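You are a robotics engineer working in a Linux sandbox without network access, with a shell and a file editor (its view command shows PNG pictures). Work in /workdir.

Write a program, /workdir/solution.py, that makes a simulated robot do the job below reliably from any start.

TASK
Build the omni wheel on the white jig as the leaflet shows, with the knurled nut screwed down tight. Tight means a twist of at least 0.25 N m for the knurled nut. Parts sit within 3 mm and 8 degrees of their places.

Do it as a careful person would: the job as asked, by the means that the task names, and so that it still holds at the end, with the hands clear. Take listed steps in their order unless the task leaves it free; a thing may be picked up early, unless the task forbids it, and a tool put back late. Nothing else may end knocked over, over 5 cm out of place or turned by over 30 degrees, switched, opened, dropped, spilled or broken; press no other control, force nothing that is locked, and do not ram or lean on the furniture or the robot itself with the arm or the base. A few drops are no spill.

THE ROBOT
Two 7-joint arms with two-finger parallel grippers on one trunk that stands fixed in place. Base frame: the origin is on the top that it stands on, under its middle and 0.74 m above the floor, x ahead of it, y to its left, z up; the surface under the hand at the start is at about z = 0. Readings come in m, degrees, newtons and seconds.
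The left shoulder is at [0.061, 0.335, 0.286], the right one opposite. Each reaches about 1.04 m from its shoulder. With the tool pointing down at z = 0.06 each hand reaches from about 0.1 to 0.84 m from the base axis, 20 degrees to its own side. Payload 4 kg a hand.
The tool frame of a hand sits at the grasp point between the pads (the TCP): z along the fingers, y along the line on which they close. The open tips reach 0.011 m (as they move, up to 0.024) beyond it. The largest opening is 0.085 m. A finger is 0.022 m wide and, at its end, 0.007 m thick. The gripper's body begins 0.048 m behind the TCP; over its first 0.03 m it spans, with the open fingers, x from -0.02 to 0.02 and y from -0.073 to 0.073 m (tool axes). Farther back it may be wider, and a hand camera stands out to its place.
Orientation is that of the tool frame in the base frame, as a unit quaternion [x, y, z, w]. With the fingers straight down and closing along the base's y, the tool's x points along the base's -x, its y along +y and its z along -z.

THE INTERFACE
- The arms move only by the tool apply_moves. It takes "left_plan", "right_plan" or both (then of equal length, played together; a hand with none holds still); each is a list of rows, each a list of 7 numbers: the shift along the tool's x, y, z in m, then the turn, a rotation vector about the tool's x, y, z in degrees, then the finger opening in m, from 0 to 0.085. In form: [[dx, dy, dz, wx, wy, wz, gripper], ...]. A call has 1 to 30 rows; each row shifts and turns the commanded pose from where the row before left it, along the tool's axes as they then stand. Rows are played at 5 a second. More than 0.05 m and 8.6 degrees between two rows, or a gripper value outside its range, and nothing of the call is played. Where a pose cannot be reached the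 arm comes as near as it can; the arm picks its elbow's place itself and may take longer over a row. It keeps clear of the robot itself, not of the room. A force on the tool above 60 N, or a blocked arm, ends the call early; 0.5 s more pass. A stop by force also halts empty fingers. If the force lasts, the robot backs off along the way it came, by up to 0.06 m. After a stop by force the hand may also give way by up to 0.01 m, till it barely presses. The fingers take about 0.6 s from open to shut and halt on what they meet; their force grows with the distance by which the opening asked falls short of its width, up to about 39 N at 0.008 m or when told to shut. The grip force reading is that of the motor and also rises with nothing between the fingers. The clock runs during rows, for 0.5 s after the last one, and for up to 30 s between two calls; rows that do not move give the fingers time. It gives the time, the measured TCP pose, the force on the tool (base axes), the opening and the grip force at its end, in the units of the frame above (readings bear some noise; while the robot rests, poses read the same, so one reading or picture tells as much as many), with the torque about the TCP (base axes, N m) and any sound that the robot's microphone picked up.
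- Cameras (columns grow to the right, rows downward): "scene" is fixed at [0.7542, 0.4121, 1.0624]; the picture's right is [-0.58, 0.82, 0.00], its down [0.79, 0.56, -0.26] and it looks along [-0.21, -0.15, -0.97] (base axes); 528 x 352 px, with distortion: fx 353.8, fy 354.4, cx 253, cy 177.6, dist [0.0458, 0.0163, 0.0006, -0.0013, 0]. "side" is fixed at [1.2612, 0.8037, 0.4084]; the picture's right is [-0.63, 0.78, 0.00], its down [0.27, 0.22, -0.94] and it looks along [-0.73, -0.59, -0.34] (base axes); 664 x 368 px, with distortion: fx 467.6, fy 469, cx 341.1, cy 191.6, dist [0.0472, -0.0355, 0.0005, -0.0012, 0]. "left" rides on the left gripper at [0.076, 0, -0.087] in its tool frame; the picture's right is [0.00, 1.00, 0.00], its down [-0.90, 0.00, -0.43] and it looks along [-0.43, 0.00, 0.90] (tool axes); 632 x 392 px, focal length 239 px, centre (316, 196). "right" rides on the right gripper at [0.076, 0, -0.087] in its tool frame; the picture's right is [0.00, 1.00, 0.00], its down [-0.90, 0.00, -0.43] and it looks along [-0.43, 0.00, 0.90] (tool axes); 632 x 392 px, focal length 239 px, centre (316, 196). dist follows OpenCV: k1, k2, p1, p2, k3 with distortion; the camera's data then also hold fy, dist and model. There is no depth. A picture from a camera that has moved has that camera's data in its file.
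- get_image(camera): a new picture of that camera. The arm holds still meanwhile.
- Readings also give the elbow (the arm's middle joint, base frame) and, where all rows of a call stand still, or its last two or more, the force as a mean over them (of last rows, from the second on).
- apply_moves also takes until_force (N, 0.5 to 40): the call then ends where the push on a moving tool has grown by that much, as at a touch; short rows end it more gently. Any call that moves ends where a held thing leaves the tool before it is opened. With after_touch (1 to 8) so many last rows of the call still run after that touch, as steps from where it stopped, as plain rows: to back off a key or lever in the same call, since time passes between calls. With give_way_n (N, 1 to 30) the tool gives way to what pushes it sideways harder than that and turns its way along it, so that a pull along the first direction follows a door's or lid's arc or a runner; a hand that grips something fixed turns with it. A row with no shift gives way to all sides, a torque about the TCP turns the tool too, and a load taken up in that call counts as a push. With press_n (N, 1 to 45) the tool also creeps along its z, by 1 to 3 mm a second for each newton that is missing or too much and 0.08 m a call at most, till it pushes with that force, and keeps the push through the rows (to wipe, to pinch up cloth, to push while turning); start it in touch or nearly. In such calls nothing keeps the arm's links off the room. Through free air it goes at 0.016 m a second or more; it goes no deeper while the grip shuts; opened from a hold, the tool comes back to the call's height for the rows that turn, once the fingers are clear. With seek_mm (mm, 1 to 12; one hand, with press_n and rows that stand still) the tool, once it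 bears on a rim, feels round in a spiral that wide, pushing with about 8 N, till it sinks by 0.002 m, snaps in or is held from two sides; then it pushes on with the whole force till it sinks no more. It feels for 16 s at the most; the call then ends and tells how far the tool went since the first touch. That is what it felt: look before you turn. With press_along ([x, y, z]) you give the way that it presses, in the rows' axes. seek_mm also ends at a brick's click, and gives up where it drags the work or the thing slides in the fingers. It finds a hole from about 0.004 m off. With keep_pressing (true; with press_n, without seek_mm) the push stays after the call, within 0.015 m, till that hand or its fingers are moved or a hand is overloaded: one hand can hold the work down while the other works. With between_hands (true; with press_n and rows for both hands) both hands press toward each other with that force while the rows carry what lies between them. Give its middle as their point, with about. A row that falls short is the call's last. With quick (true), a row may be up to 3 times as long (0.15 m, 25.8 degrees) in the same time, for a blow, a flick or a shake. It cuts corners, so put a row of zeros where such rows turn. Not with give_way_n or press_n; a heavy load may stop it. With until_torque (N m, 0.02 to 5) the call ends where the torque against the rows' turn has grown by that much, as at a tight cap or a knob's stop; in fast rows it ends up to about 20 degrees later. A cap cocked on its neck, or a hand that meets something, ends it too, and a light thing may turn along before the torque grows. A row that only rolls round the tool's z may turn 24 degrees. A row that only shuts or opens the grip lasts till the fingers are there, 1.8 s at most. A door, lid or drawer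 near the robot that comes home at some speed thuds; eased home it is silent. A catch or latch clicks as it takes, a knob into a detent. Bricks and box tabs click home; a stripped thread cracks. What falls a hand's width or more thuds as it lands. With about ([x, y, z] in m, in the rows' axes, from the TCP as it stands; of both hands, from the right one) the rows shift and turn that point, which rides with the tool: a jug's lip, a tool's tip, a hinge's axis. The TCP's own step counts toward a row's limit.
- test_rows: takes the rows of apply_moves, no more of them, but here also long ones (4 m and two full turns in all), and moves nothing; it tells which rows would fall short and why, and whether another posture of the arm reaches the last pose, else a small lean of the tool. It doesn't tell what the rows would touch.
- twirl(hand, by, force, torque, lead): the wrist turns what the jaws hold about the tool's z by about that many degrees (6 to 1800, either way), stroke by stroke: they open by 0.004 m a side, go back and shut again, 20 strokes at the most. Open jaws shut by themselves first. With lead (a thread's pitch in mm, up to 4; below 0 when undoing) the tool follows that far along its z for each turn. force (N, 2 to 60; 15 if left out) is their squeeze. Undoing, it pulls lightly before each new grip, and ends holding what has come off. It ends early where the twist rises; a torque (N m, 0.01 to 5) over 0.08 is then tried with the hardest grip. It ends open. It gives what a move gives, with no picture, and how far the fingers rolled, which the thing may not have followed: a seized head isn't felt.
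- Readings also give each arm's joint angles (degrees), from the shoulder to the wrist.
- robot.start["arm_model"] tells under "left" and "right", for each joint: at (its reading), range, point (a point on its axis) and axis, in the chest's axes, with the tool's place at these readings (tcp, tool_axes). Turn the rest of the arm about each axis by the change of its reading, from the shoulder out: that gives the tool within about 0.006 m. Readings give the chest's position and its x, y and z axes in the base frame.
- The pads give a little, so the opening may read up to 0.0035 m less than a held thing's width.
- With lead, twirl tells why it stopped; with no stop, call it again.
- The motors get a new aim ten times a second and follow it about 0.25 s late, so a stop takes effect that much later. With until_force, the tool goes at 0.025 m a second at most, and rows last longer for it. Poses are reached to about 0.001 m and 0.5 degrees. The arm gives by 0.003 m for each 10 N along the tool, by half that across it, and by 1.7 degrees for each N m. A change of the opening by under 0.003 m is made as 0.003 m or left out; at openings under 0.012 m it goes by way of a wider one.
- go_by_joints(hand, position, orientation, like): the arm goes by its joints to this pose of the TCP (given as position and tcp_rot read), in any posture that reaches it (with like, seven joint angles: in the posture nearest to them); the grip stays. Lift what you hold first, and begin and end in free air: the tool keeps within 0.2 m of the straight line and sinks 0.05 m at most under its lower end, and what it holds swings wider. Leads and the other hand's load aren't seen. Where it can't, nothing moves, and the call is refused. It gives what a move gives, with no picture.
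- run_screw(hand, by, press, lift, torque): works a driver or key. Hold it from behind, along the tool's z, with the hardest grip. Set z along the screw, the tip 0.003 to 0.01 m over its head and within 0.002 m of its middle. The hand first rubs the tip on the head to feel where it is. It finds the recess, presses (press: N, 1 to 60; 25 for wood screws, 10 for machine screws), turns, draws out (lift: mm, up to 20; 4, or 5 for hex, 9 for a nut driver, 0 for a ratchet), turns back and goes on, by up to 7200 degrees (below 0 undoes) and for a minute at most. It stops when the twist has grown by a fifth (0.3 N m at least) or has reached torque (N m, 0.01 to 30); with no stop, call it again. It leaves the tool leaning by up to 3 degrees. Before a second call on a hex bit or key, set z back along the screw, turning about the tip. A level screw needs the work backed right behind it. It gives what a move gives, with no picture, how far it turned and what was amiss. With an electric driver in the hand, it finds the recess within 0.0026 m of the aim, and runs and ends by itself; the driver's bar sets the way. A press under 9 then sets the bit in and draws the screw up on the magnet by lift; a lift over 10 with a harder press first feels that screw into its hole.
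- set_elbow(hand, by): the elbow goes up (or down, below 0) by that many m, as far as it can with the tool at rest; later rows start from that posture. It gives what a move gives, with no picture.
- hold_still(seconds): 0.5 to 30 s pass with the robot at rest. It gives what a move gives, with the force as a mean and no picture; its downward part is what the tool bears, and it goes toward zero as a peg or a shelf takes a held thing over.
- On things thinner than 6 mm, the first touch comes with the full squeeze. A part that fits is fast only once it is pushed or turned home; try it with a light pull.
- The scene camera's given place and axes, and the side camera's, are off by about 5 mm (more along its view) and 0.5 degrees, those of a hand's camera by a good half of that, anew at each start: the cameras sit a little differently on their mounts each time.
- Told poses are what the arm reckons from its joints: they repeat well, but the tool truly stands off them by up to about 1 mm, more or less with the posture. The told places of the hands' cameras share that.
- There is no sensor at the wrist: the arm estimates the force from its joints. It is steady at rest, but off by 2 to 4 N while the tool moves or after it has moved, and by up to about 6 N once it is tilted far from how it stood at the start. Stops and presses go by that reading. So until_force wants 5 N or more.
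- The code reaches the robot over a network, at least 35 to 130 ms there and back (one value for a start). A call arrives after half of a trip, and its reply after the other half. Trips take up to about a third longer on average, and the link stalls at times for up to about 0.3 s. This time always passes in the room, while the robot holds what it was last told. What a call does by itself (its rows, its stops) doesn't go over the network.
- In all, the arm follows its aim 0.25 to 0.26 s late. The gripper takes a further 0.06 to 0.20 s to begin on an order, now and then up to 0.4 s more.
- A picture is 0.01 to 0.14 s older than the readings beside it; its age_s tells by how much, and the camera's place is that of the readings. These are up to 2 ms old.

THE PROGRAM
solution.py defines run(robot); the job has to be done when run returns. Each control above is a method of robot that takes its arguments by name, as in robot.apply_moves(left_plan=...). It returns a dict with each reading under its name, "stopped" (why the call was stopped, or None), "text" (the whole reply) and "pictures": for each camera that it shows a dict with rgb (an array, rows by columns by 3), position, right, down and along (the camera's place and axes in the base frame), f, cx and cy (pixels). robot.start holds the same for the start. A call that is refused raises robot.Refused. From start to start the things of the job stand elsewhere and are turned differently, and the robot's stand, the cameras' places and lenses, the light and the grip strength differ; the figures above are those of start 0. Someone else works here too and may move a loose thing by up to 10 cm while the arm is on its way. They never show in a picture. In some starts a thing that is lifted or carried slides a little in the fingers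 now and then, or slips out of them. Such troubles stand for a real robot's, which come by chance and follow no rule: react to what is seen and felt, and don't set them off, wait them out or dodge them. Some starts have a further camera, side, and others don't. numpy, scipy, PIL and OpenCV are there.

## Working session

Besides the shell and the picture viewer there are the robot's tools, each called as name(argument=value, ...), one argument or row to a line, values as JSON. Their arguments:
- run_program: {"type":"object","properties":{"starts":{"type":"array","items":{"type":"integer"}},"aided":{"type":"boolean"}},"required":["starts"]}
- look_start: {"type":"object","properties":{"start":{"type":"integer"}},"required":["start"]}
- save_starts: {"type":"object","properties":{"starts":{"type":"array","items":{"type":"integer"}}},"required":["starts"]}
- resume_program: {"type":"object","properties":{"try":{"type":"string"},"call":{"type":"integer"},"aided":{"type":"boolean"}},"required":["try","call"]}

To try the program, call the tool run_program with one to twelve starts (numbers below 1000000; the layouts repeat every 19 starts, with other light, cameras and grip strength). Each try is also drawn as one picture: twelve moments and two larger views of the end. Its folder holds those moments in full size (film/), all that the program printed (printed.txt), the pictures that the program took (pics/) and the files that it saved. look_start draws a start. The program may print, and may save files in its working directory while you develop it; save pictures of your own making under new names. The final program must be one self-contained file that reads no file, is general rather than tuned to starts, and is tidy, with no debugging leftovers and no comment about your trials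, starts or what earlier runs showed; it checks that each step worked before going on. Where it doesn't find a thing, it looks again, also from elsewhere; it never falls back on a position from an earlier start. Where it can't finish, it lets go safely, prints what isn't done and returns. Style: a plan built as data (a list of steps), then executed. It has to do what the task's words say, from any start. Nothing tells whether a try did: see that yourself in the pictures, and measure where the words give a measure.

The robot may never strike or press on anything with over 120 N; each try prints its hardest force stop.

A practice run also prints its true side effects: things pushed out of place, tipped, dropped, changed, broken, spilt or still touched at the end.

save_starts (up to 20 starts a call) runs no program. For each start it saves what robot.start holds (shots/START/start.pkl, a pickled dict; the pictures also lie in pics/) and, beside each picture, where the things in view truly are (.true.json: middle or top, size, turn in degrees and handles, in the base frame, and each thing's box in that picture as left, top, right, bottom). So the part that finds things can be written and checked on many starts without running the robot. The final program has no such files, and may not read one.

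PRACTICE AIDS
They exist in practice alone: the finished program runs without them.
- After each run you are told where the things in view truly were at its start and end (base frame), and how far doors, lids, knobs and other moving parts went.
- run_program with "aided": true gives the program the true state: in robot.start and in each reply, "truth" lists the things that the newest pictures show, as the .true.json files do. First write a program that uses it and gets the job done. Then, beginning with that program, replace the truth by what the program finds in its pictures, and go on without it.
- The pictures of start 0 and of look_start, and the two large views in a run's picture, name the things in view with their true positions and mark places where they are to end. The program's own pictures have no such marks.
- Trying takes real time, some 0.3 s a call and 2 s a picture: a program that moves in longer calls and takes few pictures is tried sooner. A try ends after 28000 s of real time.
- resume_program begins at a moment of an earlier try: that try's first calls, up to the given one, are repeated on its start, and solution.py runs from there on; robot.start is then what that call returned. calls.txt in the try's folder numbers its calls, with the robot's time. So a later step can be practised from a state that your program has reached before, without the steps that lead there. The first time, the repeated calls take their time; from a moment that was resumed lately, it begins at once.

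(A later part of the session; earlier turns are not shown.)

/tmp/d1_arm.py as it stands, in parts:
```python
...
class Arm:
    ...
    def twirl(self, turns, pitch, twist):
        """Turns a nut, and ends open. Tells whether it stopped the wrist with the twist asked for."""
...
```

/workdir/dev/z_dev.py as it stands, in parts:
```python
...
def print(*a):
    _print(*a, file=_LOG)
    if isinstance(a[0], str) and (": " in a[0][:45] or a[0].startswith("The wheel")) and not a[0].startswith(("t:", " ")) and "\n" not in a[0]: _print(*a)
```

```bash
cd /workdir; grep -h "twirl" runs/038_*/log.txt | cut -c1-200 | head -90
```

```text
    twirl 360 0.45 [None, 493.6, 360.0, 3, [0.9, 0.1, -0.5]]
    twirl 720 0.45 [None, 562.3, 720.0, 6, [0.6, -0.8, -0.6]]
    twirl 720 0.45 [None, 629.6, 720.0, 6, [1.1, -0.5, -0.1]]
    twirl 720 0.45 ['the twist at the wrist rose to the torque asked for', 665.6, 216.0, 4, [0.1, -0.3, 0.0]]
    twirl 360 0.45 ['the twist at the wrist rose to the torque asked for', 686.5, 23.0, 2, [1.0, -0.2, 0.4]]
    twirl 360 0.45 ['the twist at the wrist rose to the torque asked for', 708.3, 23.0, 2, [-0.1, 0.4, -0.2]]
    twirl 360 0.45 [None, 518.0, 360.0, 4, [-0.6, -0.2, 0.8]]
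    twirl 720 0.45 [None, 586.3, 720.0, 6, [1.3, 0.4, -0.3]]
    twirl 720 0.45 [None, 655.5, 720.0, 6, [0.2, 0.0, 0.4]]
    twirl 650 0.45 ['the twist at the wrist rose to the torque asked for', 692.1, 241.0, 4, [0.0, 0.7, 0.2]]
    twirl 360 0.45 ['the twist at the wrist rose to the torque asked for', 712.7, 11.0, 2, [1.2, 0.0, 0.6]]
    twirl 360 0.45 ['the twist at the wrist rose to the torque asked for', 733.4, 11.0, 2, [0.3, -0.4, 0.2]]
    twirl 360 0.45 [None, 520.5, 360.0, 3, [-0.4, 0.6, -1.3]]
    twirl 720 0.45 [None, 589.8, 720.0, 6, [0.7, 0.1, -1.5]]
    twirl 720 0.45 [None, 657.1, 720.0, 6, [1.9, -0.2, -1.1]]
    twirl 720 0.45 ['the twist at the wrist rose to the torque asked for', 693.2, 232.0, 4, [1.1, 1.1, -0.7]]
    twirl 360 0.45 ['the twist at the wrist rose to the torque asked for', 714.7, 30.0, 2, [0.9, -0.2, -0.6]]
    twirl 360 0.45 ['the twist at the wrist rose to the torque asked for', 735.1, 2.0, 2, [1.5, 0.1, 0.8]]
    twirl 360 0.45 [None, 485.3, 360.0, 3, [-1.7, 1.0, 0.2]]
    twirl 720 0.45 [None, 554.8, 720.0, 6, [-0.8, -1.5, 0.8]]
    twirl 720 0.45 [None, 622.8, 720.0, 6, [-1.7, -0.8, 1.7]]
    twirl 720 0.45 ['the twist at the wrist rose to the torque asked for', 659.4, 232.0, 4, [-2.1, 0.7, 0.8]]
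    twirl 360 0.45 ['the twist at the wrist rose to the torque asked for', 680.9, 30.0, 2, [-1.0, 0.0, -0.1]]
    twirl 360 0.45 ['the twist at the wrist rose to the torque asked for', 702.9, 30.0, 2, [-1.8, -0.2, 0.0]]
    twirl 360 0.45 [None, 496.7, 360.0, 3, [1.6, 0.9, 1.3]]
    twirl 720 0.45 [None, 565.6, 720.0, 6, [2.0, 2.8, -1.8]]
    twirl 720 0.45 [None, 633.0, 720.0, 6, [1.7, 0.4, -1.7]]
    twirl 720 0.45 ['the twist at the wrist rose to the torque asked for', 670.6, 253.0, 4, [1.9, 0.4, 0.0]]
    twirl 360 0.45 ['the twist at the wrist rose to the torque asked for', 692.4, 48.0, 2, [0.3, -0.2, -2.2]]
    twirl 360 0.45 ['the twist at the wrist rose to the torque asked for', 715.5, 48.0, 2, [0.9, -0.5, 0.7]]
    twirl 360 0.45 [None, 494.3, 360.0, 3, [0.1, -1.8, 0.8]]
    twirl 720 0.45 [None, 562.5, 720.0, 6, [1.3, -1.0, 0.3]]
    twirl 720 0.45 [None, 629.9, 720.0, 6, [0.7, -1.0, 0.5]]
    twirl 720 0.45 ['the twist at the wrist rose to the torque asked for', 665.7, 226.0, 4, [-0.5, -0.3, 0.5]]
    twirl 360 0.45 ['the twist at the wrist rose to the torque asked for', 685.5, 8.0, 2, [-0.3, -1.0, 1.0]]
    twirl 360 0.45 ['the twist at the wrist rose to the torque asked for', 704.9, 8.0, 2, [0.9, -1.3, 1.0]]
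    twirl 360 0.45 [None, 558.2, 360.0, 3, [-1.0, 0.3, -0.3]]
    twirl 720 0.45 [None, 628.2, 720.0, 6, [-1.6, -0.7, 0.6]]
    twirl 720 0.45 [None, 695.8, 720.0, 6, [-0.3, 0.4, -0.4]]
    twirl 720 0.45 ['the twist at the wrist rose to the torque asked for', 733.7, 252.0, 4, [-0.5, -0.8, 1.0]]
    twirl 360 0.45 ['the twist at the wrist rose to the torque asked for', 756.0, 39.0, 2, [-0.7, 0.0, -0.2]]
    twirl 360 0.45 ['the twist at the wrist rose to the torque asked for', 778.1, 39.0, 2, [-1.3, 0.7, 1.0]]
    twirl 360 0.45 [None, 508.6, 360.0, 3, [1.4, 0.1, 0.0]]
    twirl 720 0.45 [None, 578.4, 720.0, 6, [0.8, -0.6, 0.4]]
    twirl 720 0.45 [None, 646.0, 720.0, 6, [0.7, -0.3, 0.1]]
    twirl 720 0.45 ['the twist at the wrist rose to the torque asked for', 682.5, 226.0, 4, [-0.1, 1.0, -0.8]]
    twirl 360 0.45 ['the twist at the wrist rose to the torque asked for', 702.5, 12.0, 2, [0.1, 0.8, -0.1]]
    twirl 360 0.45 ['the twist at the wrist rose to the torque asked for', 722.6, 11.0, 2, [-0.4, -0.1, -0.3]]
    twirl 360 0.45 [None, 566.1, 360.0, 3, [-1.3, 1.2, 0.1]]
    twirl 720 0.45 [None, 635.9, 720.0, 6, [0.2, 0.5, 1.1]]
    twirl 720 0.45 [None, 703.5, 720.0, 6, [-2.1, 0.6, 1.0]]
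    twirl 720 0.45 ['the twist at the wrist rose to the torque asked for', 740.3, 251.0, 4, [0.0, -1.0, 0.1]]
    twirl 360 0.45 ['the twist at the wrist rose to the torque asked for', 761.5, 11.0, 2, [0.0, 0.2, 0.3]]
    twirl 360 0.45 ['the twist at the wrist rose to the torque asked for', 785.0, 49.0, 2, [0.0, 1.4, 0.0]]
    twirl 360 0.45 [None, 505.0, 360.0, 3, [-0.8, -0.8, 0.4]]
    twirl 720 0.45 [None, 573.6, 720.0, 6, [-0.5, -0.6, -1.1]]
    twirl 720 0.45 [None, 641.0, 720.0, 6, [-0.7, -0.5, 1.1]]
    twirl 720 0.45 ['the twist at the wrist rose to the torque asked for', 677.8, 242.0, 4, [-0.5, -1.6, -0.8]]
    twirl 360 0.45 ['the twist at the wrist rose to the torque asked for', 700.5, 49.0, 2, [-1.1, -0.7, 1.1]]
    twirl 360 0.45 ['the twist at the wrist rose to the torque asked for', 723.2, 49.0, 2, [-0.3, -0.6, 1.7]]
    twirl 360 0.45 [None, 470.5, 360.0, 3, [1.5, 0.3, 1.1]]
    twirl 720 0.45 [None, 540.3, 720.0, 6, [0.9, 0.5, -1.4]]
    twirl 720 0.45 [None, 608.2, 720.0, 6, [-0.7, -0.4, 0.0]]
    twirl 720 0.45 ['the twist at the wrist rose to the torque asked for', 644.4, 226.0, 4, [-0.2, -2.3, 0.4]]
    twirl 360 0.45 ['the twist at the wrist rose to the torque asked for', 664.0, 2.0, 2, [-1.3, -0.3, -0.4]]
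    twirl 360 0.45 ['the twist at the wrist rose to the torque asked for', 683.6, 2.0, 2, [1.3, -1.4, -0.2]]
    twirl 360 0.45 [None, 556.3, 360.0, 3, [1.3, 0.5, 0.3]]
    twirl 720 0.45 [None, 627.7, 720.0, 6, [-0.7, -1.2, -0.8]]
    twirl 720 0.45 [None, 695.5, 720.0, 6, [1.1, -1.2, 0.0]]
    twirl 457 0.45 ['the twist at the wrist rose to the torque asked for', 732.4, 225.0, 4, [-0.4, -0.3, 0.9]]
    twirl 360 0.45 ['the twist at the wrist rose to the torque asked for', 752.6, 2.0, 2, [1.8, 0.6, 1.4]]
    twirl 360 0.45 ['the twist at the wrist rose to the torque asked for', 773.1, 8.0, 2, [-0.9, 0.6, -0.9]]
```

```bash
cd /workdir; cp solution.py /workdir/final_040.py; cat > solution.py <<'EOF'
import numpy as np
def run(robot):
    def nut():
        r = robot.get_image(camera="left")
        t = r.get("truth") or []
        t = t if isinstance(t, list) else t.get("things", t)
        return [x for x in t if "nut" in str(x)]
    def row(a, g=0.0, n=1):
        return robot.apply_moves(left_plan=[[0, 0, 0, 0, 0, a, g]] * n + [[0, 0, 0, 0, 0, 0, g]] * 3)
    r = robot.hold_still(seconds=1.0); t0 = r["left_wrist_torque"][2]
    print("open", r["left_wrist_torque"], r["left_grip_width"], nut())
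    r = row(0); r = row(0)
    print("shut", r["left_wrist_torque"], r["left_grip_width"], r["left_grip_force"])
    for k in range(8):
        r = row(0.5)
        print("tighten", 0.5 * (k + 1), round(r["left_wrist_torque"][2] - t0, 3), r["left_joint angles"][6])
    print(nut())
    r = row(1, n=12); print("tighten 16", round(r["left_wrist_torque"][2] - t0, 3), r["left_joint angles"][6], nut())
    r = row(0, 0.05); r = row(0, 0.05); t0 = r["left_wrist_torque"][2]; print("open", r["left_wrist_torque"])
    r = row(0); r = row(0)
    for k in range(8):
        r = row(-0.5)
        print("undo", 0.5 * (k + 1), round(r["left_wrist_torque"][2] - t0, 3), r["left_joint angles"][6])
    print(nut())
    r = row(-1, n=12); print("undo 16", round(r["left_wrist_torque"][2] - t0, 3), r["left_joint angles"][6], nut())
EOF
```

```text
(no output)
```

resume_program(
  try="040_start716",
  call=445,
  aided=true,
)

```text
start 716: the program ran to its end; ended at 1116 s after 30 calls; force stops 0; side effects: om nut is still touched; picture: runs/041_start716/film.png
truly, at the start (base frame, m): hub plate middle [0.559, 0.294, 0.031], turned -67.0 degrees; middle plate middle [0.752, 0.318, 0.013], turned 147.0 degrees; cover plate middle [0.95, 0.169, 0.004], turned -29.0 degrees; thrust washer middle [0.542, 0.12, 0.004], turned 124.0 degrees; wheel roller middle [0.365, 0.259, 0.018], turned 180.0 degrees; wheel roller middle [0.312, 0.259, 0.018], turned 180.0 degrees; wheel roller middle [0.261, 0.259, 0.018], turned 180.0 degrees; wheel roller middle [0.208, 0.259, 0.018], turned 180.0 degrees; wheel roller middle [0.156, 0.259, 0.018], turned 180.0 degrees; wheel roller middle [0.365, 0.175, 0.018], turned 180.0 degrees; wheel roller middle [0.312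, 0.175, 0.018], turned 180.0 degrees; wheel roller middle [0.261, 0.175, 0.018], turned 180.0 degrees; wheel roller middle [0.208, 0.175, 0.018], turned 180.0 degrees; wheel roller middle [0.156, 0.175, 0.018], turned 180.0 degrees; knurled nut middle [0.788, -0.059, 0.007], turned 102.0 degrees; leaflet middle [0.494, -0.047, 0.133], turned -173.0 degrees
truly, at the end (base frame, m): hub plate middle [0.504, 0.203, 0.051], turned -33.0 degrees; middle plate middle [0.505, 0.202, 0.044], turned -176.0 degrees; cover plate middle [0.507, 0.201, 0.06], turned -33.0 degrees; thrust washer middle [0.506, 0.202, 0.068], turned 128.0 degrees; wheel roller middle [0.487, 0.249, 0.028], turned -69.0 degrees; wheel roller middle [0.492, 0.153, 0.028], turned -105.0 degrees; wheel roller middle [0.518, 0.25, 0.053], turned -104.0 degrees; wheel roller middle [0.467, 0.17, 0.053], turned 40.0 degrees; wheel roller middle [0.555, 0.205, 0.053], turned -176.0 degrees; wheel roller middle [0.544, 0.233, 0.028], turned -141.0 degrees; wheel roller middle [0.455, 0.199, 0.028], turned -177.0 degrees; wheel roller middle [0.547, 0.174, 0.028], turned 147.0 degrees; wheel roller middle [0.463, 0.229, 0.053], turned -32.0 degrees; wheel roller middle [0.524, 0.155, 0.053], turned -68.0 degrees; knurled nut middle [0.505, 0.202, 0.079], turned -128.0 degrees; leaflet middle [0.494, -0.047, 0.133], turned -173.0 degrees
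open [-0.32, 0.24, -0.21] 0.056 [{'name': 'knurled nut', 'centre': [0.505, 0.202, 0.079], 'size': [0.038, 0.038, 0.014], 'yaw': -130.0, 'tilt': 0, 'foot_top_z': [0.072, 0.086]}]
shut [-0.4, 0.27, -0.2] 0.0376 21.9
tighten 0.5 0.07 83.8
tighten 1.0 0.09 84.3
tighten 1.5 0.06 84.7
tighten 2.0 0.07 85.0
tighten 2.5 0.05 85.4
tighten 3.0 0.09 85.9
tighten 3.5 0.14 86.2
tighten 4.0 0.24 86.3
[{'name': 'knurled nut', 'centre': [0.505, 0.202, 0.079], 'size': [0.038, 0.038, 0.014], 'yaw': -134.0, 'tilt': 0, 'foot_top_z': [0.072, 0.086]}]
tighten 16 0.23 96.1 [{'name': 'knurled nut', 'centre': [0.505, 0.202, 0.079], 'size': [0.038, 0.038, 0.014], 'yaw': -134.0, 'tilt': 0, 'foot_top_z': [0.072, 0.086]}]
open [0.01, 0.13, -0.11]
undo 0.5 -0.04 96.2
undo 1.0 -0.04 95.8
undo 1.5 -0.01 95.2
undo 2.0 -0.02 94.9
undo 2.5 -0.09 94.5
undo 3.0 -0.07 94.2
undo 3.5 -0.06 93.6
undo 4.0 -0.1 93.2
[{'name': 'knurled nut', 'centre': [0.505, 0.202, 0.079], 'size': [0.038, 0.038, 0.014], 'yaw': -130.0, 'tilt': 0, 'foot_top_z': [0.072, 0.086]}]
undo 16 -0.13 83.8 [{'name': 'knurled nut', 'centre': [0.505, 0.202, 0.079], 'size': [0.038, 0.038, 0.014], 'yaw': -128.0, 'tilt': 0, 'foot_top_z': [0.072, 0.086]}]
```

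```bash
cd /workdir; cp final_040.py solution.py; for f in runs/03[08]_*/log.txt runs/020_*/log.txt; do echo "$f $(grep 'gripped nut' $f | tail -1 | sed 's/.* w /w /' | cut -c1-22) | $(grep 'gripped washer' $f | tail -1 | sed 's/.* w /w /' | cut -c1-22) | $(grep twirl $f | sed -e 's/.*twirl \([0-9]*\) \([0-9.]*\) \[\(None\|.the twist at the wrist rose to the torque asked for.\|.[^,]*\), [0-9.]*, \([0-9.]*\), \([0-9]*\).*/\2:\3:\4/' -e 's/.the twist at the wrist rose to the torque asked for./S/' -e 's/None/-/' | tail -n +4| tr '\n' ' ')"; done
```

```text
runs/030_start400/log.txt w 0.0381 g 30.7 t 433. | w 0.0416 g 30.6 t 386. | 0.45:S:226.0 0.45:S:11.0 0.45:S:11.0 
runs/030_start401/log.txt w 0.0368 g 32.6 t 468. | w 0.0406 g 33.2 t 419. | 0.45:S:252.0 0.45:S:23.0 0.45:S:8.0 
runs/030_start402/log.txt w 0.037 g 34.1 t 441.9 | w 0.0413 g 33.2 t 398. | 0.45:S:251.0 0.45:S:20.0 0.45:S:23.0 
runs/030_start403/log.txt w 0.0377 g 34.7 t 402. | w 0.0407 g 34.6 t 380. | 0.45:S:226.0 0.45:S:27.0 0.45:S:23.0 
runs/030_start404/log.txt w 0.0377 g 32.0 t 483. | w 0.0422 g 32.1 t 437. | 0.45:S:226.0 0.45:S:23.0 0.45:S:8.0 
runs/030_start405/log.txt w 0.0376 g 31.3 t 448. | w 0.0409 g 30.9 t 402. | 0.45:S:252.0 0.45:S:11.0 0.45:S:11.0 
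runs/030_start406/log.txt w 0.0375 g 29.7 t 447. | w 0.0413 g 30.2 t 424. | 0.45:S:226.0 0.45:S:3.0 0.45:S:8.0 
runs/030_start407/log.txt w 0.0377 g 31.9 t 470. | w 0.042 g 31.6 t 426.4 | 0.45:S:226.0 0.45:S:3.0 0.45:S:29.0 
runs/030_start408/log.txt w 0.0377 g 24.3 t 469. | w 0.042 g 23.7 t 421.3 | 0.45:S:260.0 0.45:S:192.0 0.45:-:516.0 0.45:-:371.0 0.45:S:333.0 0.45:S:82.0 0.45:S:218.0 
runs/030_start409/log.txt w 0.0372 g 24.5 t 475. | w 0.042 g 24.9 t 430.3 | 0.45:S:252.0 0.45:S:2.0 0.45:S:30.0 
runs/030_start410/log.txt w 0.0381 g 40.7 t 443. | w 0.0408 g 41.0 t 397. | 0.45:S:226.0 0.45:S:2.0 0.45:S:2.0 
runs/030_start412/log.txt w 0.0375 g 27.4 t 551. | w 0.0413 g 26.6 t 427. | 0.45:-:360.0 0.45:-:360.0 0.45:-:360.0 0.45:-:360.0 0.45:-:360.0 0.45:-:360.0 0.45:-:360.0 0.3:-:360.0 0.3:-:360.0 0.3:-:360.0 0.3:-:360.0 0.45:-:360.0 0.45:-:360.0 0.45:-:360.0 0.45:-:360.0 0.45:-:360.0 0.45:-:360.0 0.45:-:360.0 0.45:-:360.0 0.45:-:360.0 0.3:-:360.0 0.3:-:360.0 0.3:-:360.0 0.3:-:360.0 0.45:-:360.0 0.45:-:360.0 0.45:-:360.0 0.45:-:360.0 0.45:-:360.0 0.45:-:360.0 0.45:-:360.0 0.45:-:360.0 0.45:-:360.0 0.3:-:360.0 0.3:-:360.0 0.3:-:360.0 0.3:-:360.0 0.45:-:360.0 0.45:-:360.0 0.45:-:360.0 0.45:-:360.0 0.45:-:360.0 0.45:-:360.0 0.45:-:360.0 0.45:-:360.0 0.45:-:360.0 0.3:-:360.0 0.3:-:360.0 0.3:-:360.0 0.3:-:360.0 0.45:-:360.0 0.45:-:360.0 0.45:-:360.0 0.45:-:360.0 0.45:-:360.0 0.45:-:360.0 0.45:-:360.0 0.45:-:360.0 0.45:-:360.0 0.3:-:360.0 0.3:-:360.0 0.3:-:360.0 0.3:-:360.0 0.45:-:360.0 0.45:-:360.0 0.45:-:360.0 0.45:-:360.0 0.45:-:360.0 0.45:-:360.0 0.45:-:360.0 0.45:-:360.0 0.45:-:360.0 0.3:-:360.0 0.3:-:360.0 0.3:-:360.0 0.3:-:360.0 0.45:-:360.0 0.45:-:360.0 0.45:-:360.0 0.45:-:360.0 0.45:-:360.0 0.45:-:360.0 0.45:-:360.0 0.45:-:360.0 0.45:-:360.0 0.3:-:360.0 0.3:-:360.0 0.3:-:360.0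 0.3:-:360.0 0.45:-:360.0 0.45:-:360.0 0.45:-:360.0 0.45:-:360.0 0.45:-:360.0 0.45:-:360.0 0.45:-:360.0 0.45:-:360.0 0.45:-:360.0 0.3:-:360.0 0.3:-:360.0 0.3:-:360.0 0.3:-:360.0 
runs/038_start601/log.txt w 0.0376 g 32.0 t 459. | w 0.042 g 31.9 t 414.7 | 0.45:S:216.0 0.45:S:23.0 0.45:S:23.0 
runs/038_start602/log.txt w 0.0379 g 25.7 t 473. | w 0.0407 g 25.7 t 418. | 0.45:S:241.0 0.45:S:11.0 0.45:S:11.0 
runs/038_start603/log.txt w 0.0367 g 27.0 t 485. | w 0.0415 g 27.7 t 437. | 0.45:S:232.0 0.45:S:30.0 0.45:S:2.0 
runs/038_start604/log.txt w 0.0371 g 30.5 t 451. | w 0.0415 g 31.4 t 426. | 0.45:S:232.0 0.45:S:30.0 0.45:S:30.0 
runs/038_start605/log.txt w 0.0376 g 31.0 t 461. | w 0.0416 g 30.6 t 416. | 0.45:S:253.0 0.45:S:48.0 0.45:S:48.0 
runs/038_start606/log.txt w 0.038 g 42.4 t 460.2 | w 0.0404 g 42.5 t 435. | 0.45:S:226.0 0.45:S:8.0 0.45:S:8.0 
runs/038_start607/log.txt w 0.0366 g 24.4 t 522. | w 0.0414 g 25.3 t 475. | 0.45:S:252.0 0.45:S:39.0 0.45:S:39.0 
runs/038_start608/log.txt w 0.0381 g 36.6 t 472. | w 0.0411 g 36.7 t 446. | 0.45:S:226.0 0.45:S:12.0 0.45:S:11.0 
runs/038_start610/log.txt w 0.0367 g 29.0 t 530. | w 0.0403 g 28.5 t 480. | 0.45:S:251.0 0.45:S:11.0 0.45:S:49.0 
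runs/038_start611/log.txt w 0.0367 g 27.5 t 471. | w 0.0411 g 26.4 t 427. | 0.45:S:242.0 0.45:S:49.0 0.45:S:49.0 
runs/038_start612/log.txt w 0.0376 g 43.9 t 435. | w 0.0403 g 44.6 t 410. | 0.45:S:226.0 0.45:S:2.0 0.45:S:2.0 
runs/038_start615/log.txt w 0.0376 g 38.4 t 522. | w 0.0412 g 38.5 t 496. | 0.45:S:225.0 0.45:S:2.0 0.45:S:8.0 
runs/020_start190/log.txt w 0.0368 g 34.9 t 417. | w 0.0416 g 34.4 t 393. | 0.45:S:242.0 0.45:S:17.0 0.45:S:11.0 
runs/020_start191/log.txt w 0.038 g 40.5 t 475.5 | w 0.0416 g 41.1 t 428. | 0.45:S:230.0 0.45:S:12.0 0.45:S:8.0 
runs/020_start194/log.txt w 0.0366 g 24.9 t 432. | w 0.0403 g 24.0 t 381. | 0.45:S:216.0 0.45:S:55.0 0.45:S:58.0 
runs/020_start195/log.txt w 0.0376 g 24.5 t 452. | w 0.042 g 24.5 t 406.5 | 0.45:S:216.0 0.45:S:39.0 0.45:S:11.0 
runs/020_start198/log.txt w 0.038 g 24.1 t 480.2 | w 0.0421 g 24.0 t 407. | 0.45:S:256.0 0.45:S:30.0 0.45:S:121.0 
runs/020_start200/log.txt w 0.0371 g 41.7 t 463. | w 0.042 g 41.6 t 417.1 | 0.45:S:222.0 0.45:S:2.0 0.45:S:2.0 
runs/020_start202/log.txt w 0.0376 g 32.8 t 475. | w 0.042 g 32.7 t 433.3 | 0.45:S:216.0 0.45:S:2.0 0.45:S:30.0 
runs/020_start203/log.txt w 0.038 g 26.7 t 468.2 | w 0.0412 g 27.2 t 368. | 0.45:S:230.0 0.45:S:22.0 0.45:S:56.0 
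runs/020_start204/log.txt w 0.0367 g 34.4 t 465. | w 0.0416 g 35.0 t 419. | 0.45:S:242.0 0.45:S:2.0 0.45:S:2.0 
runs/020_start205/log.txt w 0.0372 g 41.0 t 410. | w 0.0417 g 41.0 t 387. | 0.45:S:216.0 0.45:S:8.0 0.45:S:2.0 
runs/020_start206/log.txt w 0.0376 g 33.9 t 426. | w 0.0416 g 34.1 t 383. | 0.45:S:242.0 0.45:S:11.0 0.45:S:20.0 
runs/020_start207/log.txt w 0.038 g 35.2 t 588.4 | w 0.0419 g 35.1 t 473. | 0.45:S:230.0 0.45:S:11.0 0.45:S:20.0 
```

```bash
cd /workdir; grep -l "twirl" runs/*/printed.txt runs/*/log.txt 2>/dev/null | awk -F/ '{print $2}' | cut -c1-3 | uniq -c | tr '\n' ' '; ls runs | cut -c1-3 | uniq | tr '\n' ' '; for d in runs/01[4-9]_* runs/02[5-9]_* runs/03[1-2]_*; do echo "== $d"; grep -i -E "twirl|torque|twist" $d/printed.txt | head -12 | cut -c1-260; done
```

```text
      1 008       1 010       2 012       8 013      12 020       3 023       2 024      12 030       1 033       4 034      12 038 002 003 004 005 006 007 008 009 010 011 012 013 014 015 016 017 018 019 020 021 022 023 024 025 026 027 028 029 030 031 032 033 034 035 036 037 038 039 040 041 == runs/014_start104
right_wrist_torque: [-0.06, -0.17, -0.24]
stopped: the twist at the wrist rose to the torque asked for
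== runs/015_start104
grip 0.038 21.5 ['stopped', 'text', 't', 'left_position', 'left_tcp_rot', 'left_force', 'left_mean force', 'left_wrist_torque', 'left_grip_width', 'left_grip_force', 'left_joint angles', 'left_elbow', 'right_position', 'right_tcp_rot', 'right_force', 'right_me
== runs/016_start104
== runs/017_start104
== runs/018_start104
== runs/019_start104
(60, 15, 0.08) 673.9 12.0 2 [0.5053, 0.2018, 0.1005] 170 0.0572 the twist at the wrist rose to the torque asked for
(60, 15, 0.2) 687.7 12.0 2 [0.5056, 0.2017, 0.1009] 171 0.0572 the twist at the wrist rose to the torque asked for
(60, 15, 0.3) 701.4 11.0 2 [0.5051, 0.2016, 0.1007] 169 0.0572 the twist at the wrist rose to the torque asked for
== runs/025_start333
== runs/026_start333
left_wrist_torque: [0.06, 0.1, 0.0]
right_wrist_torque: [-0.25, 0.01, -0.05]
== runs/027_start333
== runs/028_start311
== runs/029_start329
== runs/031_start402
== runs/031_start407
== runs/031_start412
== runs/032_start402
== runs/032_start407
== runs/032_start412
== runs/032_start420
```

```bash
cd /workdir; for n in 015 016 017 018 019; do d=runs/${n}_start104; echo "=== $d"; awk '/^def run\(robot\)/{c++} {a[NR]=$0; if ($0 ~ /^def run\(robot\)/) l=NR} END{for(i=l;i<=NR;i++) print a[i]}' $d/solution.py | cut -c1-200 | head -30; cut -c1-240 $d/printed.txt | head -50; done
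```

```text
=== runs/015_start104
def run(robot):
    h='left'
    def go(rows,**k):
        r=robot.apply_moves(left_plan=rows,**k); return r
    print([ (r['left_wrist_torque'][2],r['right_wrist_torque'][2]) for r in (robot.hold_still(seconds=0.5) for k in range(8))])
    print([ (r['left_wrist_torque'][2],r['right_wrist_torque'][2]) for r in (robot.hold_still(seconds=5) for k in range(4))])
    go([[0,0,0,0,0,-20,0.057]]*6)
    r=go([[0,0,0,0,0,0,0.0]]*4); print('grip',r[h+'_grip_width'],r[h+'_grip_force'],r[h+'_wrist_torque'],r[h+'_joint angles'][6])
    r=robot.hold_still(seconds=2); print('grip',r[h+'_grip_width'],r[h+'_grip_force'], list(r.keys()))
    r=go([[0,0,0,0,0,24,0.0]]*8); print('rolled',r[h+'_grip_width'],r[h+'_grip_force'],r[h+'_wrist_torque'],r[h+'_joint angles'][6],r['stopped'])
    print([ (r['left_wrist_torque'][2]) for r in (robot.hold_still(seconds=0.5) for k in range(12))])
    r=go([[0,0,0,0,0,0,0.057]]*4)
    print([ (r['left_wrist_torque'][2]) for r in (robot.hold_still(seconds=0.5) for k in range(12))])
    go([[0,0,-0.02,0,0,0,0.057]]*4)
[(0.0, -0.24), (0.01, -0.24), (0.01, -0.24), (0.01, -0.24), (0.01, -0.25), (0.01, -0.25), (0.01, -0.24), (0.01, -0.24)]
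[(0.01, -0.23), (0.01, -0.24), (0.02, -0.23), (0.01, -0.24)]
grip 0.038 22.1 [0.06, -0.12, 0.0] 21.9
grip 0.038 21.5 ['stopped', 'text', 't', 'left_position', 'left_tcp_rot', 'left_force', 'left_mean force', 'left_wrist_torque', 'left_grip_width', 'left_grip_force', 'left_joint angles', 'left_elbow', 'right_position', 'right_tcp_rot', 'rig
rolled 0.0372 21.7 [0.21, -0.07, 0.03] 124.1 None
[0.03, 0.04, 0.04, 0.05, 0.03, 0.04, 0.05, 0.05, 0.04, 0.05, 0.05, 0.04]
[0.02, 0.01, 0.01, 0.02, 0.01, 0.02, 0.02, 0.02, 0.02, 0.02, 0.02, 0.02]
=== runs/016_start104
def run(robot):
    h='left'
    def go(rows,**k):
        r=robot.apply_moves(left_plan=rows,**k); return r
    print(robot.start['left_position'],robot.start['left_force'])
    r=go([[0,0,-0.005,0,0,0,0.057]]+[[0,0,0,0,0,0,0.057]]*3); print(r['left_position'],r['left_force'])
    r=go([[0,0,0,0,0,0,0.0]]*4); print('grip',r[h+'_grip_width'],r[h+'_grip_force'],r['left_position'],r['left_force'])
    line=[]
    for k in range(13):
        r=go([[0,0,0.001,0,0,0,0.0]]+[[0,0,0,0,0,0,0.0]]*1); line.append('%.1f:%.1f'%(r['left_position'][2]*1000,r['left_force'][2]))
    print(line)
    print([ (r['left_position'][2],r['left_force'][2]) for r in (robot.hold_still(seconds=2) for k in range(4))])
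    go([[0,0,-0.003,0,0,0,0.0]]*2)
    r=go([[0,0,0,0,0,0,0.057]]*4); print(r['left_position'],r['left_force'])
    go([[0,0,-0.02,0,0,0,0.057]]*4)
[0.505, 0.2014, 0.0995] [-1.7, 1.2, -0.2]
[0.5055, 0.2016, 0.1043] [1.1, 0.1, 1.5]
grip 0.038 21.5 [0.5052, 0.2018, 0.1042] [0.0, -0.1, 0.9]
['104.2:3.4', '104.2:5.5', '104.2:7.5', '104.2:9.6', '104.2:11.6', '104.1:13.4', '104.1:13.3', '102.7:14.4', '101.4:13.8', '100.1:14.1', '99.7:14.1', '97.9:13.2', '97.5:13.1']
[(0.0974, 13.2), (0.0974, 13.1), (0.0974, 13.2), (0.0974, 13.2)]
[0.5054, 0.202, 0.0974] [-0.2, 0.1, 1.0]
=== runs/017_start104
def run(robot):
    h='left'
    def go(rows,**k):
        r=robot.apply_moves(left_plan=rows,**k); return r
    def yaw(r): 
        x=Rotation.from_quat(r[h+'_tcp_rot']).as_matrix()[:,0]; return np.degrees(np.arctan2(x[1],x[0]))
    def say(w,r): print(w,r['left_position'],round(yaw(r)),r['left_force'],r['left_wrist_torque'],r['left_grip_width'],r['left_grip_force'],r['stopped'])
    W=0.027
    go([[0,0,-0.014,0,0,0,0.057]]+[[0,0,0,0,0,-15,0.057]]*4)
    r=go([[0,0,0,0,0,0,W]]*4); say('set',r)
    r=go([[0,0,0,0,0,0,W]]*12,press_n=45,keep_pressing=True); say('pressed',r)
    for k in range(8):
        r=go([[0,0,0,0,0,4,W]]*3,press_n=45,keep_pressing=True); say('rolled',r)
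    r=go([[0,0,-0.01,0,0,0,W]]*4); say('up',r)
set [0.5048, 0.2022, 0.1136] -61 [-1.8, 0.4, 1.7] [0.26, -0.25, 0.03] 0.0272 0.1 None
pressed [0.5066, 0.2027, 0.1093] -61 [-9.1, 7.9, 44.2] [-0.26, 1.04, -0.15] 0.03 7.3 None
rolled [0.5079, 0.1994, 0.1094] -73 [-6.6, 1.8, 44.6] [0.14, 0.88, 0.34] 0.0304 8.6 None
rolled [0.5079, 0.1961, 0.1095] -85 [-6.7, -4.2, 42.9] [0.18, 0.67, 0.58] 0.0296 7.1 None
rolled [0.5069, 0.1942, 0.1098] -91 [-2.1, 0.9, 3.1] [0.14, -0.24, 0.06] 0.0264 0.2 stopped in row 3 (left hand): the held thing left the tool; the commanded pose is now the measured one
rolled [0.5094, 0.1905, 0.1096] -103 [-5.7, 0.4, 35.8] [0.43, 0.66, 0.29] 0.0289 5.8 None
rolled [0.5067, 0.1881, 0.1083] -114 [-13.1, -2.4, 43.3] [0.25, 0.83, 0.48] 0.0325 9.2 None
rolled [0.51, 0.19, 0.0935] -127 [-3.5, -2.7, 22.3] [0.11, -0.26, 0.11] 0.0365 7.1 None
rolled [0.5094, 0.1925, 0.0684] -139 [1.3, -0.1, 10.9] [0.42, 0.05, 0.15] 0.0821 0.0 None
rolled [0.5105, 0.1903, 0.0614] -151 [-5.6, 0.0, 30.1] [0.15, -0.27, 0.13] 0.0825 0.1 None
up [0.5064, 0.1961, 0.0869] -151 [-3.9, 4.5, 10.3] [0.29, 0.21, -0.02] 0.0583 5.1 None
=== runs/018_start104
def run(robot):
    h='left'; pics=[]
    def go(rows,**k):
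        r=robot.apply_moves(left_plan=rows,**k); return r
    def yaw(r): 
        x=Rotation.from_quat(r[h+'_tcp_rot']).as_matrix()[:,0]; return np.degrees(np.arctan2(x[1],x[0]))
    def say(w,r): print(w,r['left_position'],round(yaw(r)),r['left_force'],r['left_wrist_torque'][2],r['left_grip_width'],r['left_grip_force'],r['stopped'])
    def pic(name):
        r=robot.get_image(camera='left'); pics.append((name,r['pictures']['left'])); pickle.dump(pics,open('pics.pkl','wb'))
    O=0.057
    go([[0,0,-0.002,0,0,0,O]]+[[0,0,0,0,0,-15,O]]*4); pic('start')
    for W,ang in ((0.036,10),(0.036,10),(0.036,10),(0.036,10),(0.036,10),(0.036,30),(0.035,20),(0.034,20),(0.033,20),(0.032,20),(0.030,20),(0.0,20),(0.0,40)):
        r=go([[0,0,0,0,0,0,W]]*3); n=ang//5
        r=go([[0,0,0,0,0,5,W]]*n); say((W,ang),r)
        go([[0,0,0,0,0,0,O]]*2+[[0,0,0,0,0,-5,O]]*n+[[0,0,0,0,0,0,O]]); pic((W,ang,r['left_grip_force']))
    W=0.021
    for F in (30,45,55):
        go([[0,0,-0.012,0,0,0,O]]+[[0,0,0,0,0,0,W]]*3)
        d=0.002+F/2050
        r=go([[0,0,d/10,0,0,0,W]]*10); say('pressed',r)
        r=go([[0,0,0,0,0,3,W]]*7); say('rolled',r)
        go([[0,0,-d/5,0,0,0,W]]*5+[[0,0,0,0,0,-7,O]]*3+[[0,0,0.006,0,0,0,O]]*2+[[0,0,0,0,0,0,O]]); pic(('top',F))
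    r=go([[0,0,-0.01,0,0,0,O]]*4)
(0.036, 10) [0.5054, 0.2018, 0.1007] -180 [0.0, 1.1, 0.0] 0.17 0.038 3.1 None
(0.036, 10) [0.5051, 0.2019, 0.1005] -180 [-2.6, 1.7, 1.7] 0.06 0.0376 3.9 None
(0.036, 10) [0.5051, 0.2018, 0.1005] -179 [-1.7, 2.1, 1.3] 0.2 0.0372 1.9 None
(0.036, 10) [0.5053, 0.2018, 0.1005] -180 [-0.8, 2.3, 1.7] -0.08 0.0372 2.2 None
(0.036, 10) [0.5058, 0.2018, 0.1004] -180 [0.5, 0.5, 0.6] 0.2 0.0372 2.0 None
(0.036, 30) [0.5057, 0.2017, 0.1005] 161 [-0.7, 0.6, 1.5] 0.11 0.0376 3.0 None
(0.035, 20) [0.5053, 0.2019, 0.1006] 170 [-1.9, 0.3, 1.8] 0.05 0.038 6.3 None
(0.034, 20) [0.5053, 0.2018, 0.1008] 170 [0.1, -0.1, 0.2] 0.19 0.0376 7.8 None
(0.033, 20) [0.5053, 0.2019, 0.1003] 171 [-0.9, 0.2, 0.8] 0.1 0.0376 10.4 None
(0.032, 20) [0.5054, 0.2017, 0.1007] 171 [-2.4, 1.3, 1.7] 0.23 0.0376 12.3 None
(0.03, 20) [0.5058, 0.2017, 0.1011] 171 [-0.1, 0.2, -0.5] 0.39 0.0369 17.2 None
(0.0, 20) [0.5053, 0.2021, 0.1009] 171 [-0.1, 0.2, -0.4] 0.31 0.0369 21.6 None
(0.0, 40) [0.5052, 0.202, 0.1008] 151 [-0.1, 0.0, 0.1] 0.2 0.038 21.7 None
pressed [0.5055, 0.2013, 0.1101] -170 [-10.1, 2.3, 30.2] 0.16 0.022 2.4 None
rolled [0.5076, 0.2004, 0.1099] 170 [-4.3, 2.9, 28.1] 0.34 0.0224 1.8 None
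pressed [0.5054, 0.2001, 0.1099] -170 [-11.7, 4.6, 44.8] 0.28 0.0236 5.2 None
rolled [0.5079, 0.1974, 0.1091] 170 [-7.0, -0.2, 39.7] 0.3 0.0256 6.9 None
pressed [0.506, 0.1999, 0.1099] -170 [-12.5, 3.3, 52.8] 0.1 0.0239 6.5 None
rolled [0.5076, 0.1959, 0.1067] 169 [-7.3, -3.8, 45.0] 0.29 0.034 13.9 None
=== runs/019_start104
def run(robot):
    h='left'; pics=[]
    def go(rows,**k):
        r=robot.apply_moves(left_plan=rows,**k); return r
    def yaw(r): 
        x=Rotation.from_quat(r[h+'_tcp_rot']).as_matrix()[:,0]; return np.degrees(np.arctan2(x[1],x[0]))
    def say(w,r): print(w,r['t'],r.get('fingers rolled'),r.get('strokes'),r['left_position'],round(yaw(r)),r['left_grip_width'],r['stopped'])
    def pic(name):
        r=robot.get_image(camera='left'); pics.append((name,r['pictures']['left'])); pickle.dump(pics,open('pics.pkl','wb')); return r
    O=0.057
    r=go([[0,0,-0.002,0,0,0,O]]+[[0,0,0,0,0,-15,O]]*4); pic('start'); y0=yaw(r); z0=r['left_position'][2]
    for by,force,tq in ((60,15,0.08),(60,15,0.2),(60,15,0.3),(60,15,0.45),(60,15,0.45),(60,40,0.45),(60,60,0.45),(150,15,0.45),(150,15,0.6),(300,15,0.6)):
        r=robot.twirl(hand='left',by=by,force=force,torque=tq,lead=1.75); say((by,force,tq),r)
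        d=(yaw(r)-y0+270)%360-270; n=int(abs(d)/20)+1
        go([[0,0,r['left_position'][2]-z0,0,0,0,O]]+[[0,0,0,0,0,d/n,O]]*n+[[0,0,0,0,0,0,O]]); pic((by,force,tq))
    r=go([[0,0,-0.01,0,0,0,O]]*4)
(60, 15, 0.08) 673.9 12.0 2 [0.5053, 0.2018, 0.1005] 170 0.0572 the twist at the wrist rose to the torque asked for
(60, 15, 0.2) 687.7 12.0 2 [0.5056, 0.2017, 0.1009] 171 0.0572 the twist at the wrist rose to the torque asked for
(60, 15, 0.3) 701.4 11.0 2 [0.5051, 0.2016, 0.1007] 169 0.0572 the twist at the wrist rose to the torque asked for
(60, 15, 0.45) 710.5 60.0 1 [0.505, 0.2012, 0.1006] 131 0.0572 None
(60, 15, 0.45) 719.9 60.0 1 [0.5047, 0.2021, 0.1009] 130 0.0572 None
(60, 40, 0.45) 729.5 60.0 1 [0.5049, 0.2019, 0.1009] 131 0.0568 None
(60, 60, 0.45) 739.1 60.0 1 [0.5053, 0.2022, 0.0998] 131 0.0568 None
(150, 15, 0.45) 759.8 150.0 2 [0.5055, 0.2014, 0.1016] 161 0.0568 None
(150, 15, 0.6) 780.2 150.0 2 [0.5048, 0.2015, 0.101] 161 0.0568 None
(300, 15, 0.6) 817.6 300.0 3 [0.5057, 0.2021, 0.1014] -108 0.0564 None
```

```bash
cd /workdir; cat > solution.py <<'EOF'
import numpy as np
def run(robot):
    def nut():
        t = robot.get_image(camera="left").get("truth") or []
        d = {x["name"]: x["yaw"] for x in t}
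        return d.get("knurled nut"), d.get("cover plate")
    def row(a, g=0.0, n=1):
        return robot.apply_moves(left_plan=[[0, 0, 0, 0, 0, a, g]] * n + [[0, 0, 0, 0, 0, 0, g]])
    def sweep(name, a, g, n):
        out = []
        for k in range(n):
            r = row(a, g); out.append((r["left_wrist_torque"][2], r["left_grip_width"]))
        print(name, "torque", [t for t, w in out]); print("   width", [round(w * 1000, 1) for t, w in out], nut())
    row(-15, 0.056, 4)
    sweep("free", 1, 0.056, 14)
    row(0); row(0)
    sweep("tighten", 1, 0.0, 64)
    row(0, 0.056); row(0, 0.056)
    sweep("free", 1, 0.056, 10)
    sweep("free back", -1, 0.056, 14)
    row(0); row(0)
    sweep("undo", -1, 0.0, 45)
    row(0, 0.056); row(0, 0.056)
EOF
```

```text
(no output)
```

resume_program(
  try="040_start716",
  call=445,
  aided=true,
)

```text
start 716: the program ran to its end; ended at 1232 s after 161 calls; force stops 0; side effects: none; picture: runs/042_start716/film.png
truly, at the start (base frame, m): hub plate middle [0.559, 0.294, 0.031], turned -67.0 degrees; middle plate middle [0.752, 0.318, 0.013], turned 147.0 degrees; cover plate middle [0.95, 0.169, 0.004], turned -29.0 degrees; thrust washer middle [0.542, 0.12, 0.004], turned 124.0 degrees; wheel roller middle [0.365, 0.259, 0.018], turned 180.0 degrees; wheel roller middle [0.312, 0.259, 0.018], turned 180.0 degrees; wheel roller middle [0.261, 0.259, 0.018], turned 180.0 degrees; wheel roller middle [0.208, 0.259, 0.018], turned 180.0 degrees; wheel roller middle [0.156, 0.259, 0.018], turned 180.0 degrees; wheel roller middle [0.365, 0.175, 0.018], turned 180.0 degrees; wheel roller middle [0.312, 0.175, 0.018], turned 180.0 degrees; wheel roller middle [0.261, 0.175, 0.018], turned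 180.0 degrees; wheel roller middle [0.208, 0.175, 0.018], turned 180.0 degrees; wheel roller middle [0.156, 0.175, 0.018], turned 180.0 degrees; knurled nut middle [0.788, -0.059, 0.007], turned 102.0 degrees; leaflet middle [0.494, -0.047, 0.133], turned -173.0 degrees
truly, at the end (base frame, m): hub plate middle [0.504, 0.203, 0.051], turned -33.0 degrees; middle plate middle [0.505, 0.202, 0.044], turned -177.0 degrees; cover plate middle [0.507, 0.201, 0.06], turned -33.0 degrees; thrust washer middle [0.506, 0.202, 0.068], turned 128.0 degrees; wheel roller middle [0.487, 0.249, 0.028], turned -69.0 degrees; wheel roller middle [0.492, 0.153, 0.028], turned -105.0 degrees; wheel roller middle [0.518, 0.25, 0.053], turned -105.0 degrees; wheel roller middle [0.467, 0.17, 0.053], turned 39.0 degrees; wheel roller middle [0.555, 0.205, 0.053], turned -177.0 degrees; wheel roller middle [0.544, 0.233, 0.028], turned -141.0 degrees; wheel roller middle [0.455, 0.2, 0.028], turned -177.0 degrees; wheel roller middle [0.547, 0.174, 0.028], turned 147.0 degrees; wheel roller middle [0.463, 0.229, 0.053], turned -33.0 degrees; wheel roller middle [0.524, 0.155, 0.053], turned -69.0 degrees; knurled nut middle [0.505, 0.202, 0.079], turned -128.0 degrees; leaflet middle [0.494, -0.047, 0.133], turned -173.0 degrees
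free torque [0.07, -0.01, -0.03, -0.14, -0.11, -0.08, -0.04, -0.03, 0.04, 0.0, 0.01, -0.05, -0.04, 0.02]
   width [56.0, 56.0, 56.0, 56.0, 56.0, 56.0, 56.0, 56.0, 56.0, 56.0, 56.0, 56.0, 56.0, 56.0] (-130.0, -35.0)
tighten torque [-0.06, -0.04, 0.06, 0.12, 0.06, -0.06, -0.12, -0.09, -0.1, -0.13, 0.09, 0.21, 0.31, 0.29, 0.31, 0.3, 0.33, 0.31, 0.27, 0.21, 0.15, 0.15, 0.26, 0.28, 0.25, 0.29, 0.22, 0.2, 0.29, 0.27, 0.3, 0.21, 0.28, 0.31, 0.3, 0.31, 0.26, 0.18, 0.12, 0.12, 0.14, 0.42, 0.47, 0.46, 0.52, 0.54, 0.5, 0.46, 0.45, 0.33, 0.35, 0.37, 0.29, 0.27, 0.23, 0.29, 0.32, 0.26, 0.25, 0.2, 0.21, 0.16, 0.1, 0.05]
   width [37.6, 37.6, 37.6, 37.6, 37.6, 37.2, 37.2, 37.2, 36.9, 36.9, 36.9, 36.9, 36.9, 36.9, 37.2, 37.2, 37.2, 37.2, 37.6, 37.6, 37.6, 37.6, 37.6, 38.0, 38.0, 38.0, 38.0, 38.0, 38.0, 38.0, 38.0, 38.0, 37.6, 37.6, 37.6, 37.6, 37.6, 37.2, 37.2, 36.9, 36.9, 36.9, 36.9, 36.9, 36.9, 37.2, 37.2, 37.2, 37.2, 37.6, 37.6, 37.6, 37.6, 38.0, 38.0, 38.0, 38.0, 38.0, 38.0, 38.0, 38.0, 38.0, 38.0, 37.6] (-136.0, -38.0)
free torque [-0.08, -0.13, -0.16, -0.22, -0.14, -0.15, -0.09, -0.09, -0.15, -0.17]
   width [56.4, 56.4, 56.4, 56.4, 56.0, 56.4, 56.4, 56.4, 56.4, 56.4] (-136.0, -38.0)
free back torque [-0.23, -0.22, -0.2, -0.2, -0.13, -0.13, -0.1, -0.13, -0.15, -0.08, -0.07, -0.09, -0.03, -0.03]
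   width [56.4, 56.4, 56.4, 56.4, 56.4, 56.4, 56.4, 56.4, 56.4, 56.4, 56.4, 56.4, 56.4, 56.4] (-136.0, -38.0)
undo torque [-0.01, -0.04, -0.01, -0.01, -0.07, -0.27, -0.19, -0.24, -0.15, -0.17, -0.14, -0.16, -0.14, -0.25, -0.28, -0.2, -0.11, -0.1, -0.1, -0.09, -0.12, -0.18, -0.35, -0.43, -0.49, -0.43, -0.38, -0.43, -0.39, -0.36, -0.37, -0.32, -0.32, -0.32, -0.4, -0.42, -0.4, -0.4, -0.43, -0.37, -0.34, -0.41, -0.45, -0.37, -0.36]
   width [38.0, 38.0, 38.0, 38.0, 38.0, 38.0, 38.0, 38.0, 38.0, 38.0, 38.0, 38.0, 37.6, 37.6, 37.6, 37.6, 37.6, 37.2, 37.2, 37.2, 36.9, 36.9, 36.9, 36.9, 36.9, 36.9, 37.2, 37.2, 37.2, 37.2, 37.6, 37.6, 37.6, 37.6, 37.6, 38.0, 38.0, 38.0, 38.0, 38.0, 38.0, 38.0, 38.0, 38.0, 38.0] (-127.0, -33.0)
```

```bash
cd /workdir; grep twirl runs/038_start612/calls.txt; cat > solution.py <<'EOF'
import numpy as np
def run(robot):
    def nut():
        t = robot.get_image(camera="left").get("truth") or []
        d = {x["name"]: x["yaw"] for x in t}
        base = d.get("hub plate", d.get("cover plate"))
        return int((d["knurled nut"] - base + 180) % 360 - 180), int(base)
    def row(a, g=0.0, n=1):
        return robot.apply_moves(left_plan=[[0, 0, abs(a) * 0 + a / 360 * 0.00175, 0, 0, a, g]] * n + [[0, 0, 0, 0, 0, 0, g]])
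    def sweep(name, a, g, n, look=True):
        out = []
        for k in range(n):
            r = row(a, g); out.append(f"{nut()[0] if look else ''}:{r['left_wrist_torque'][2]:.2f}")
        print(name, " ".join(out), nut(), r["left_grip_force"])
    print(nut())
    r = robot.twirl(hand="left", by=360, force=15, torque=0.07, lead=1.75)
    print(r["stopped"], r["fingers rolled"], nut(), r["left_joint angles"][6])
    row(0); row(0); row(-10, 0.0, 2); row(0, 0.056); row(0, 0.056); print("undone", nut())
    row(-15, 0.056, 3)
    sweep("free", 2, 0.056, 8, False)
    row(0); row(0)
    sweep("tighten", 1.5, 0.0, 40)
    row(0, 0.056); row(0, 0.056)
    sweep("free", 2, 0.056, 8, False)
EOF
```

```text
326 470.5 s twirl
335 540.3 s twirl
343 608.2 s twirl
351 644.4 s twirl
359 664.0 s twirl
367 683.6 s twirl
```

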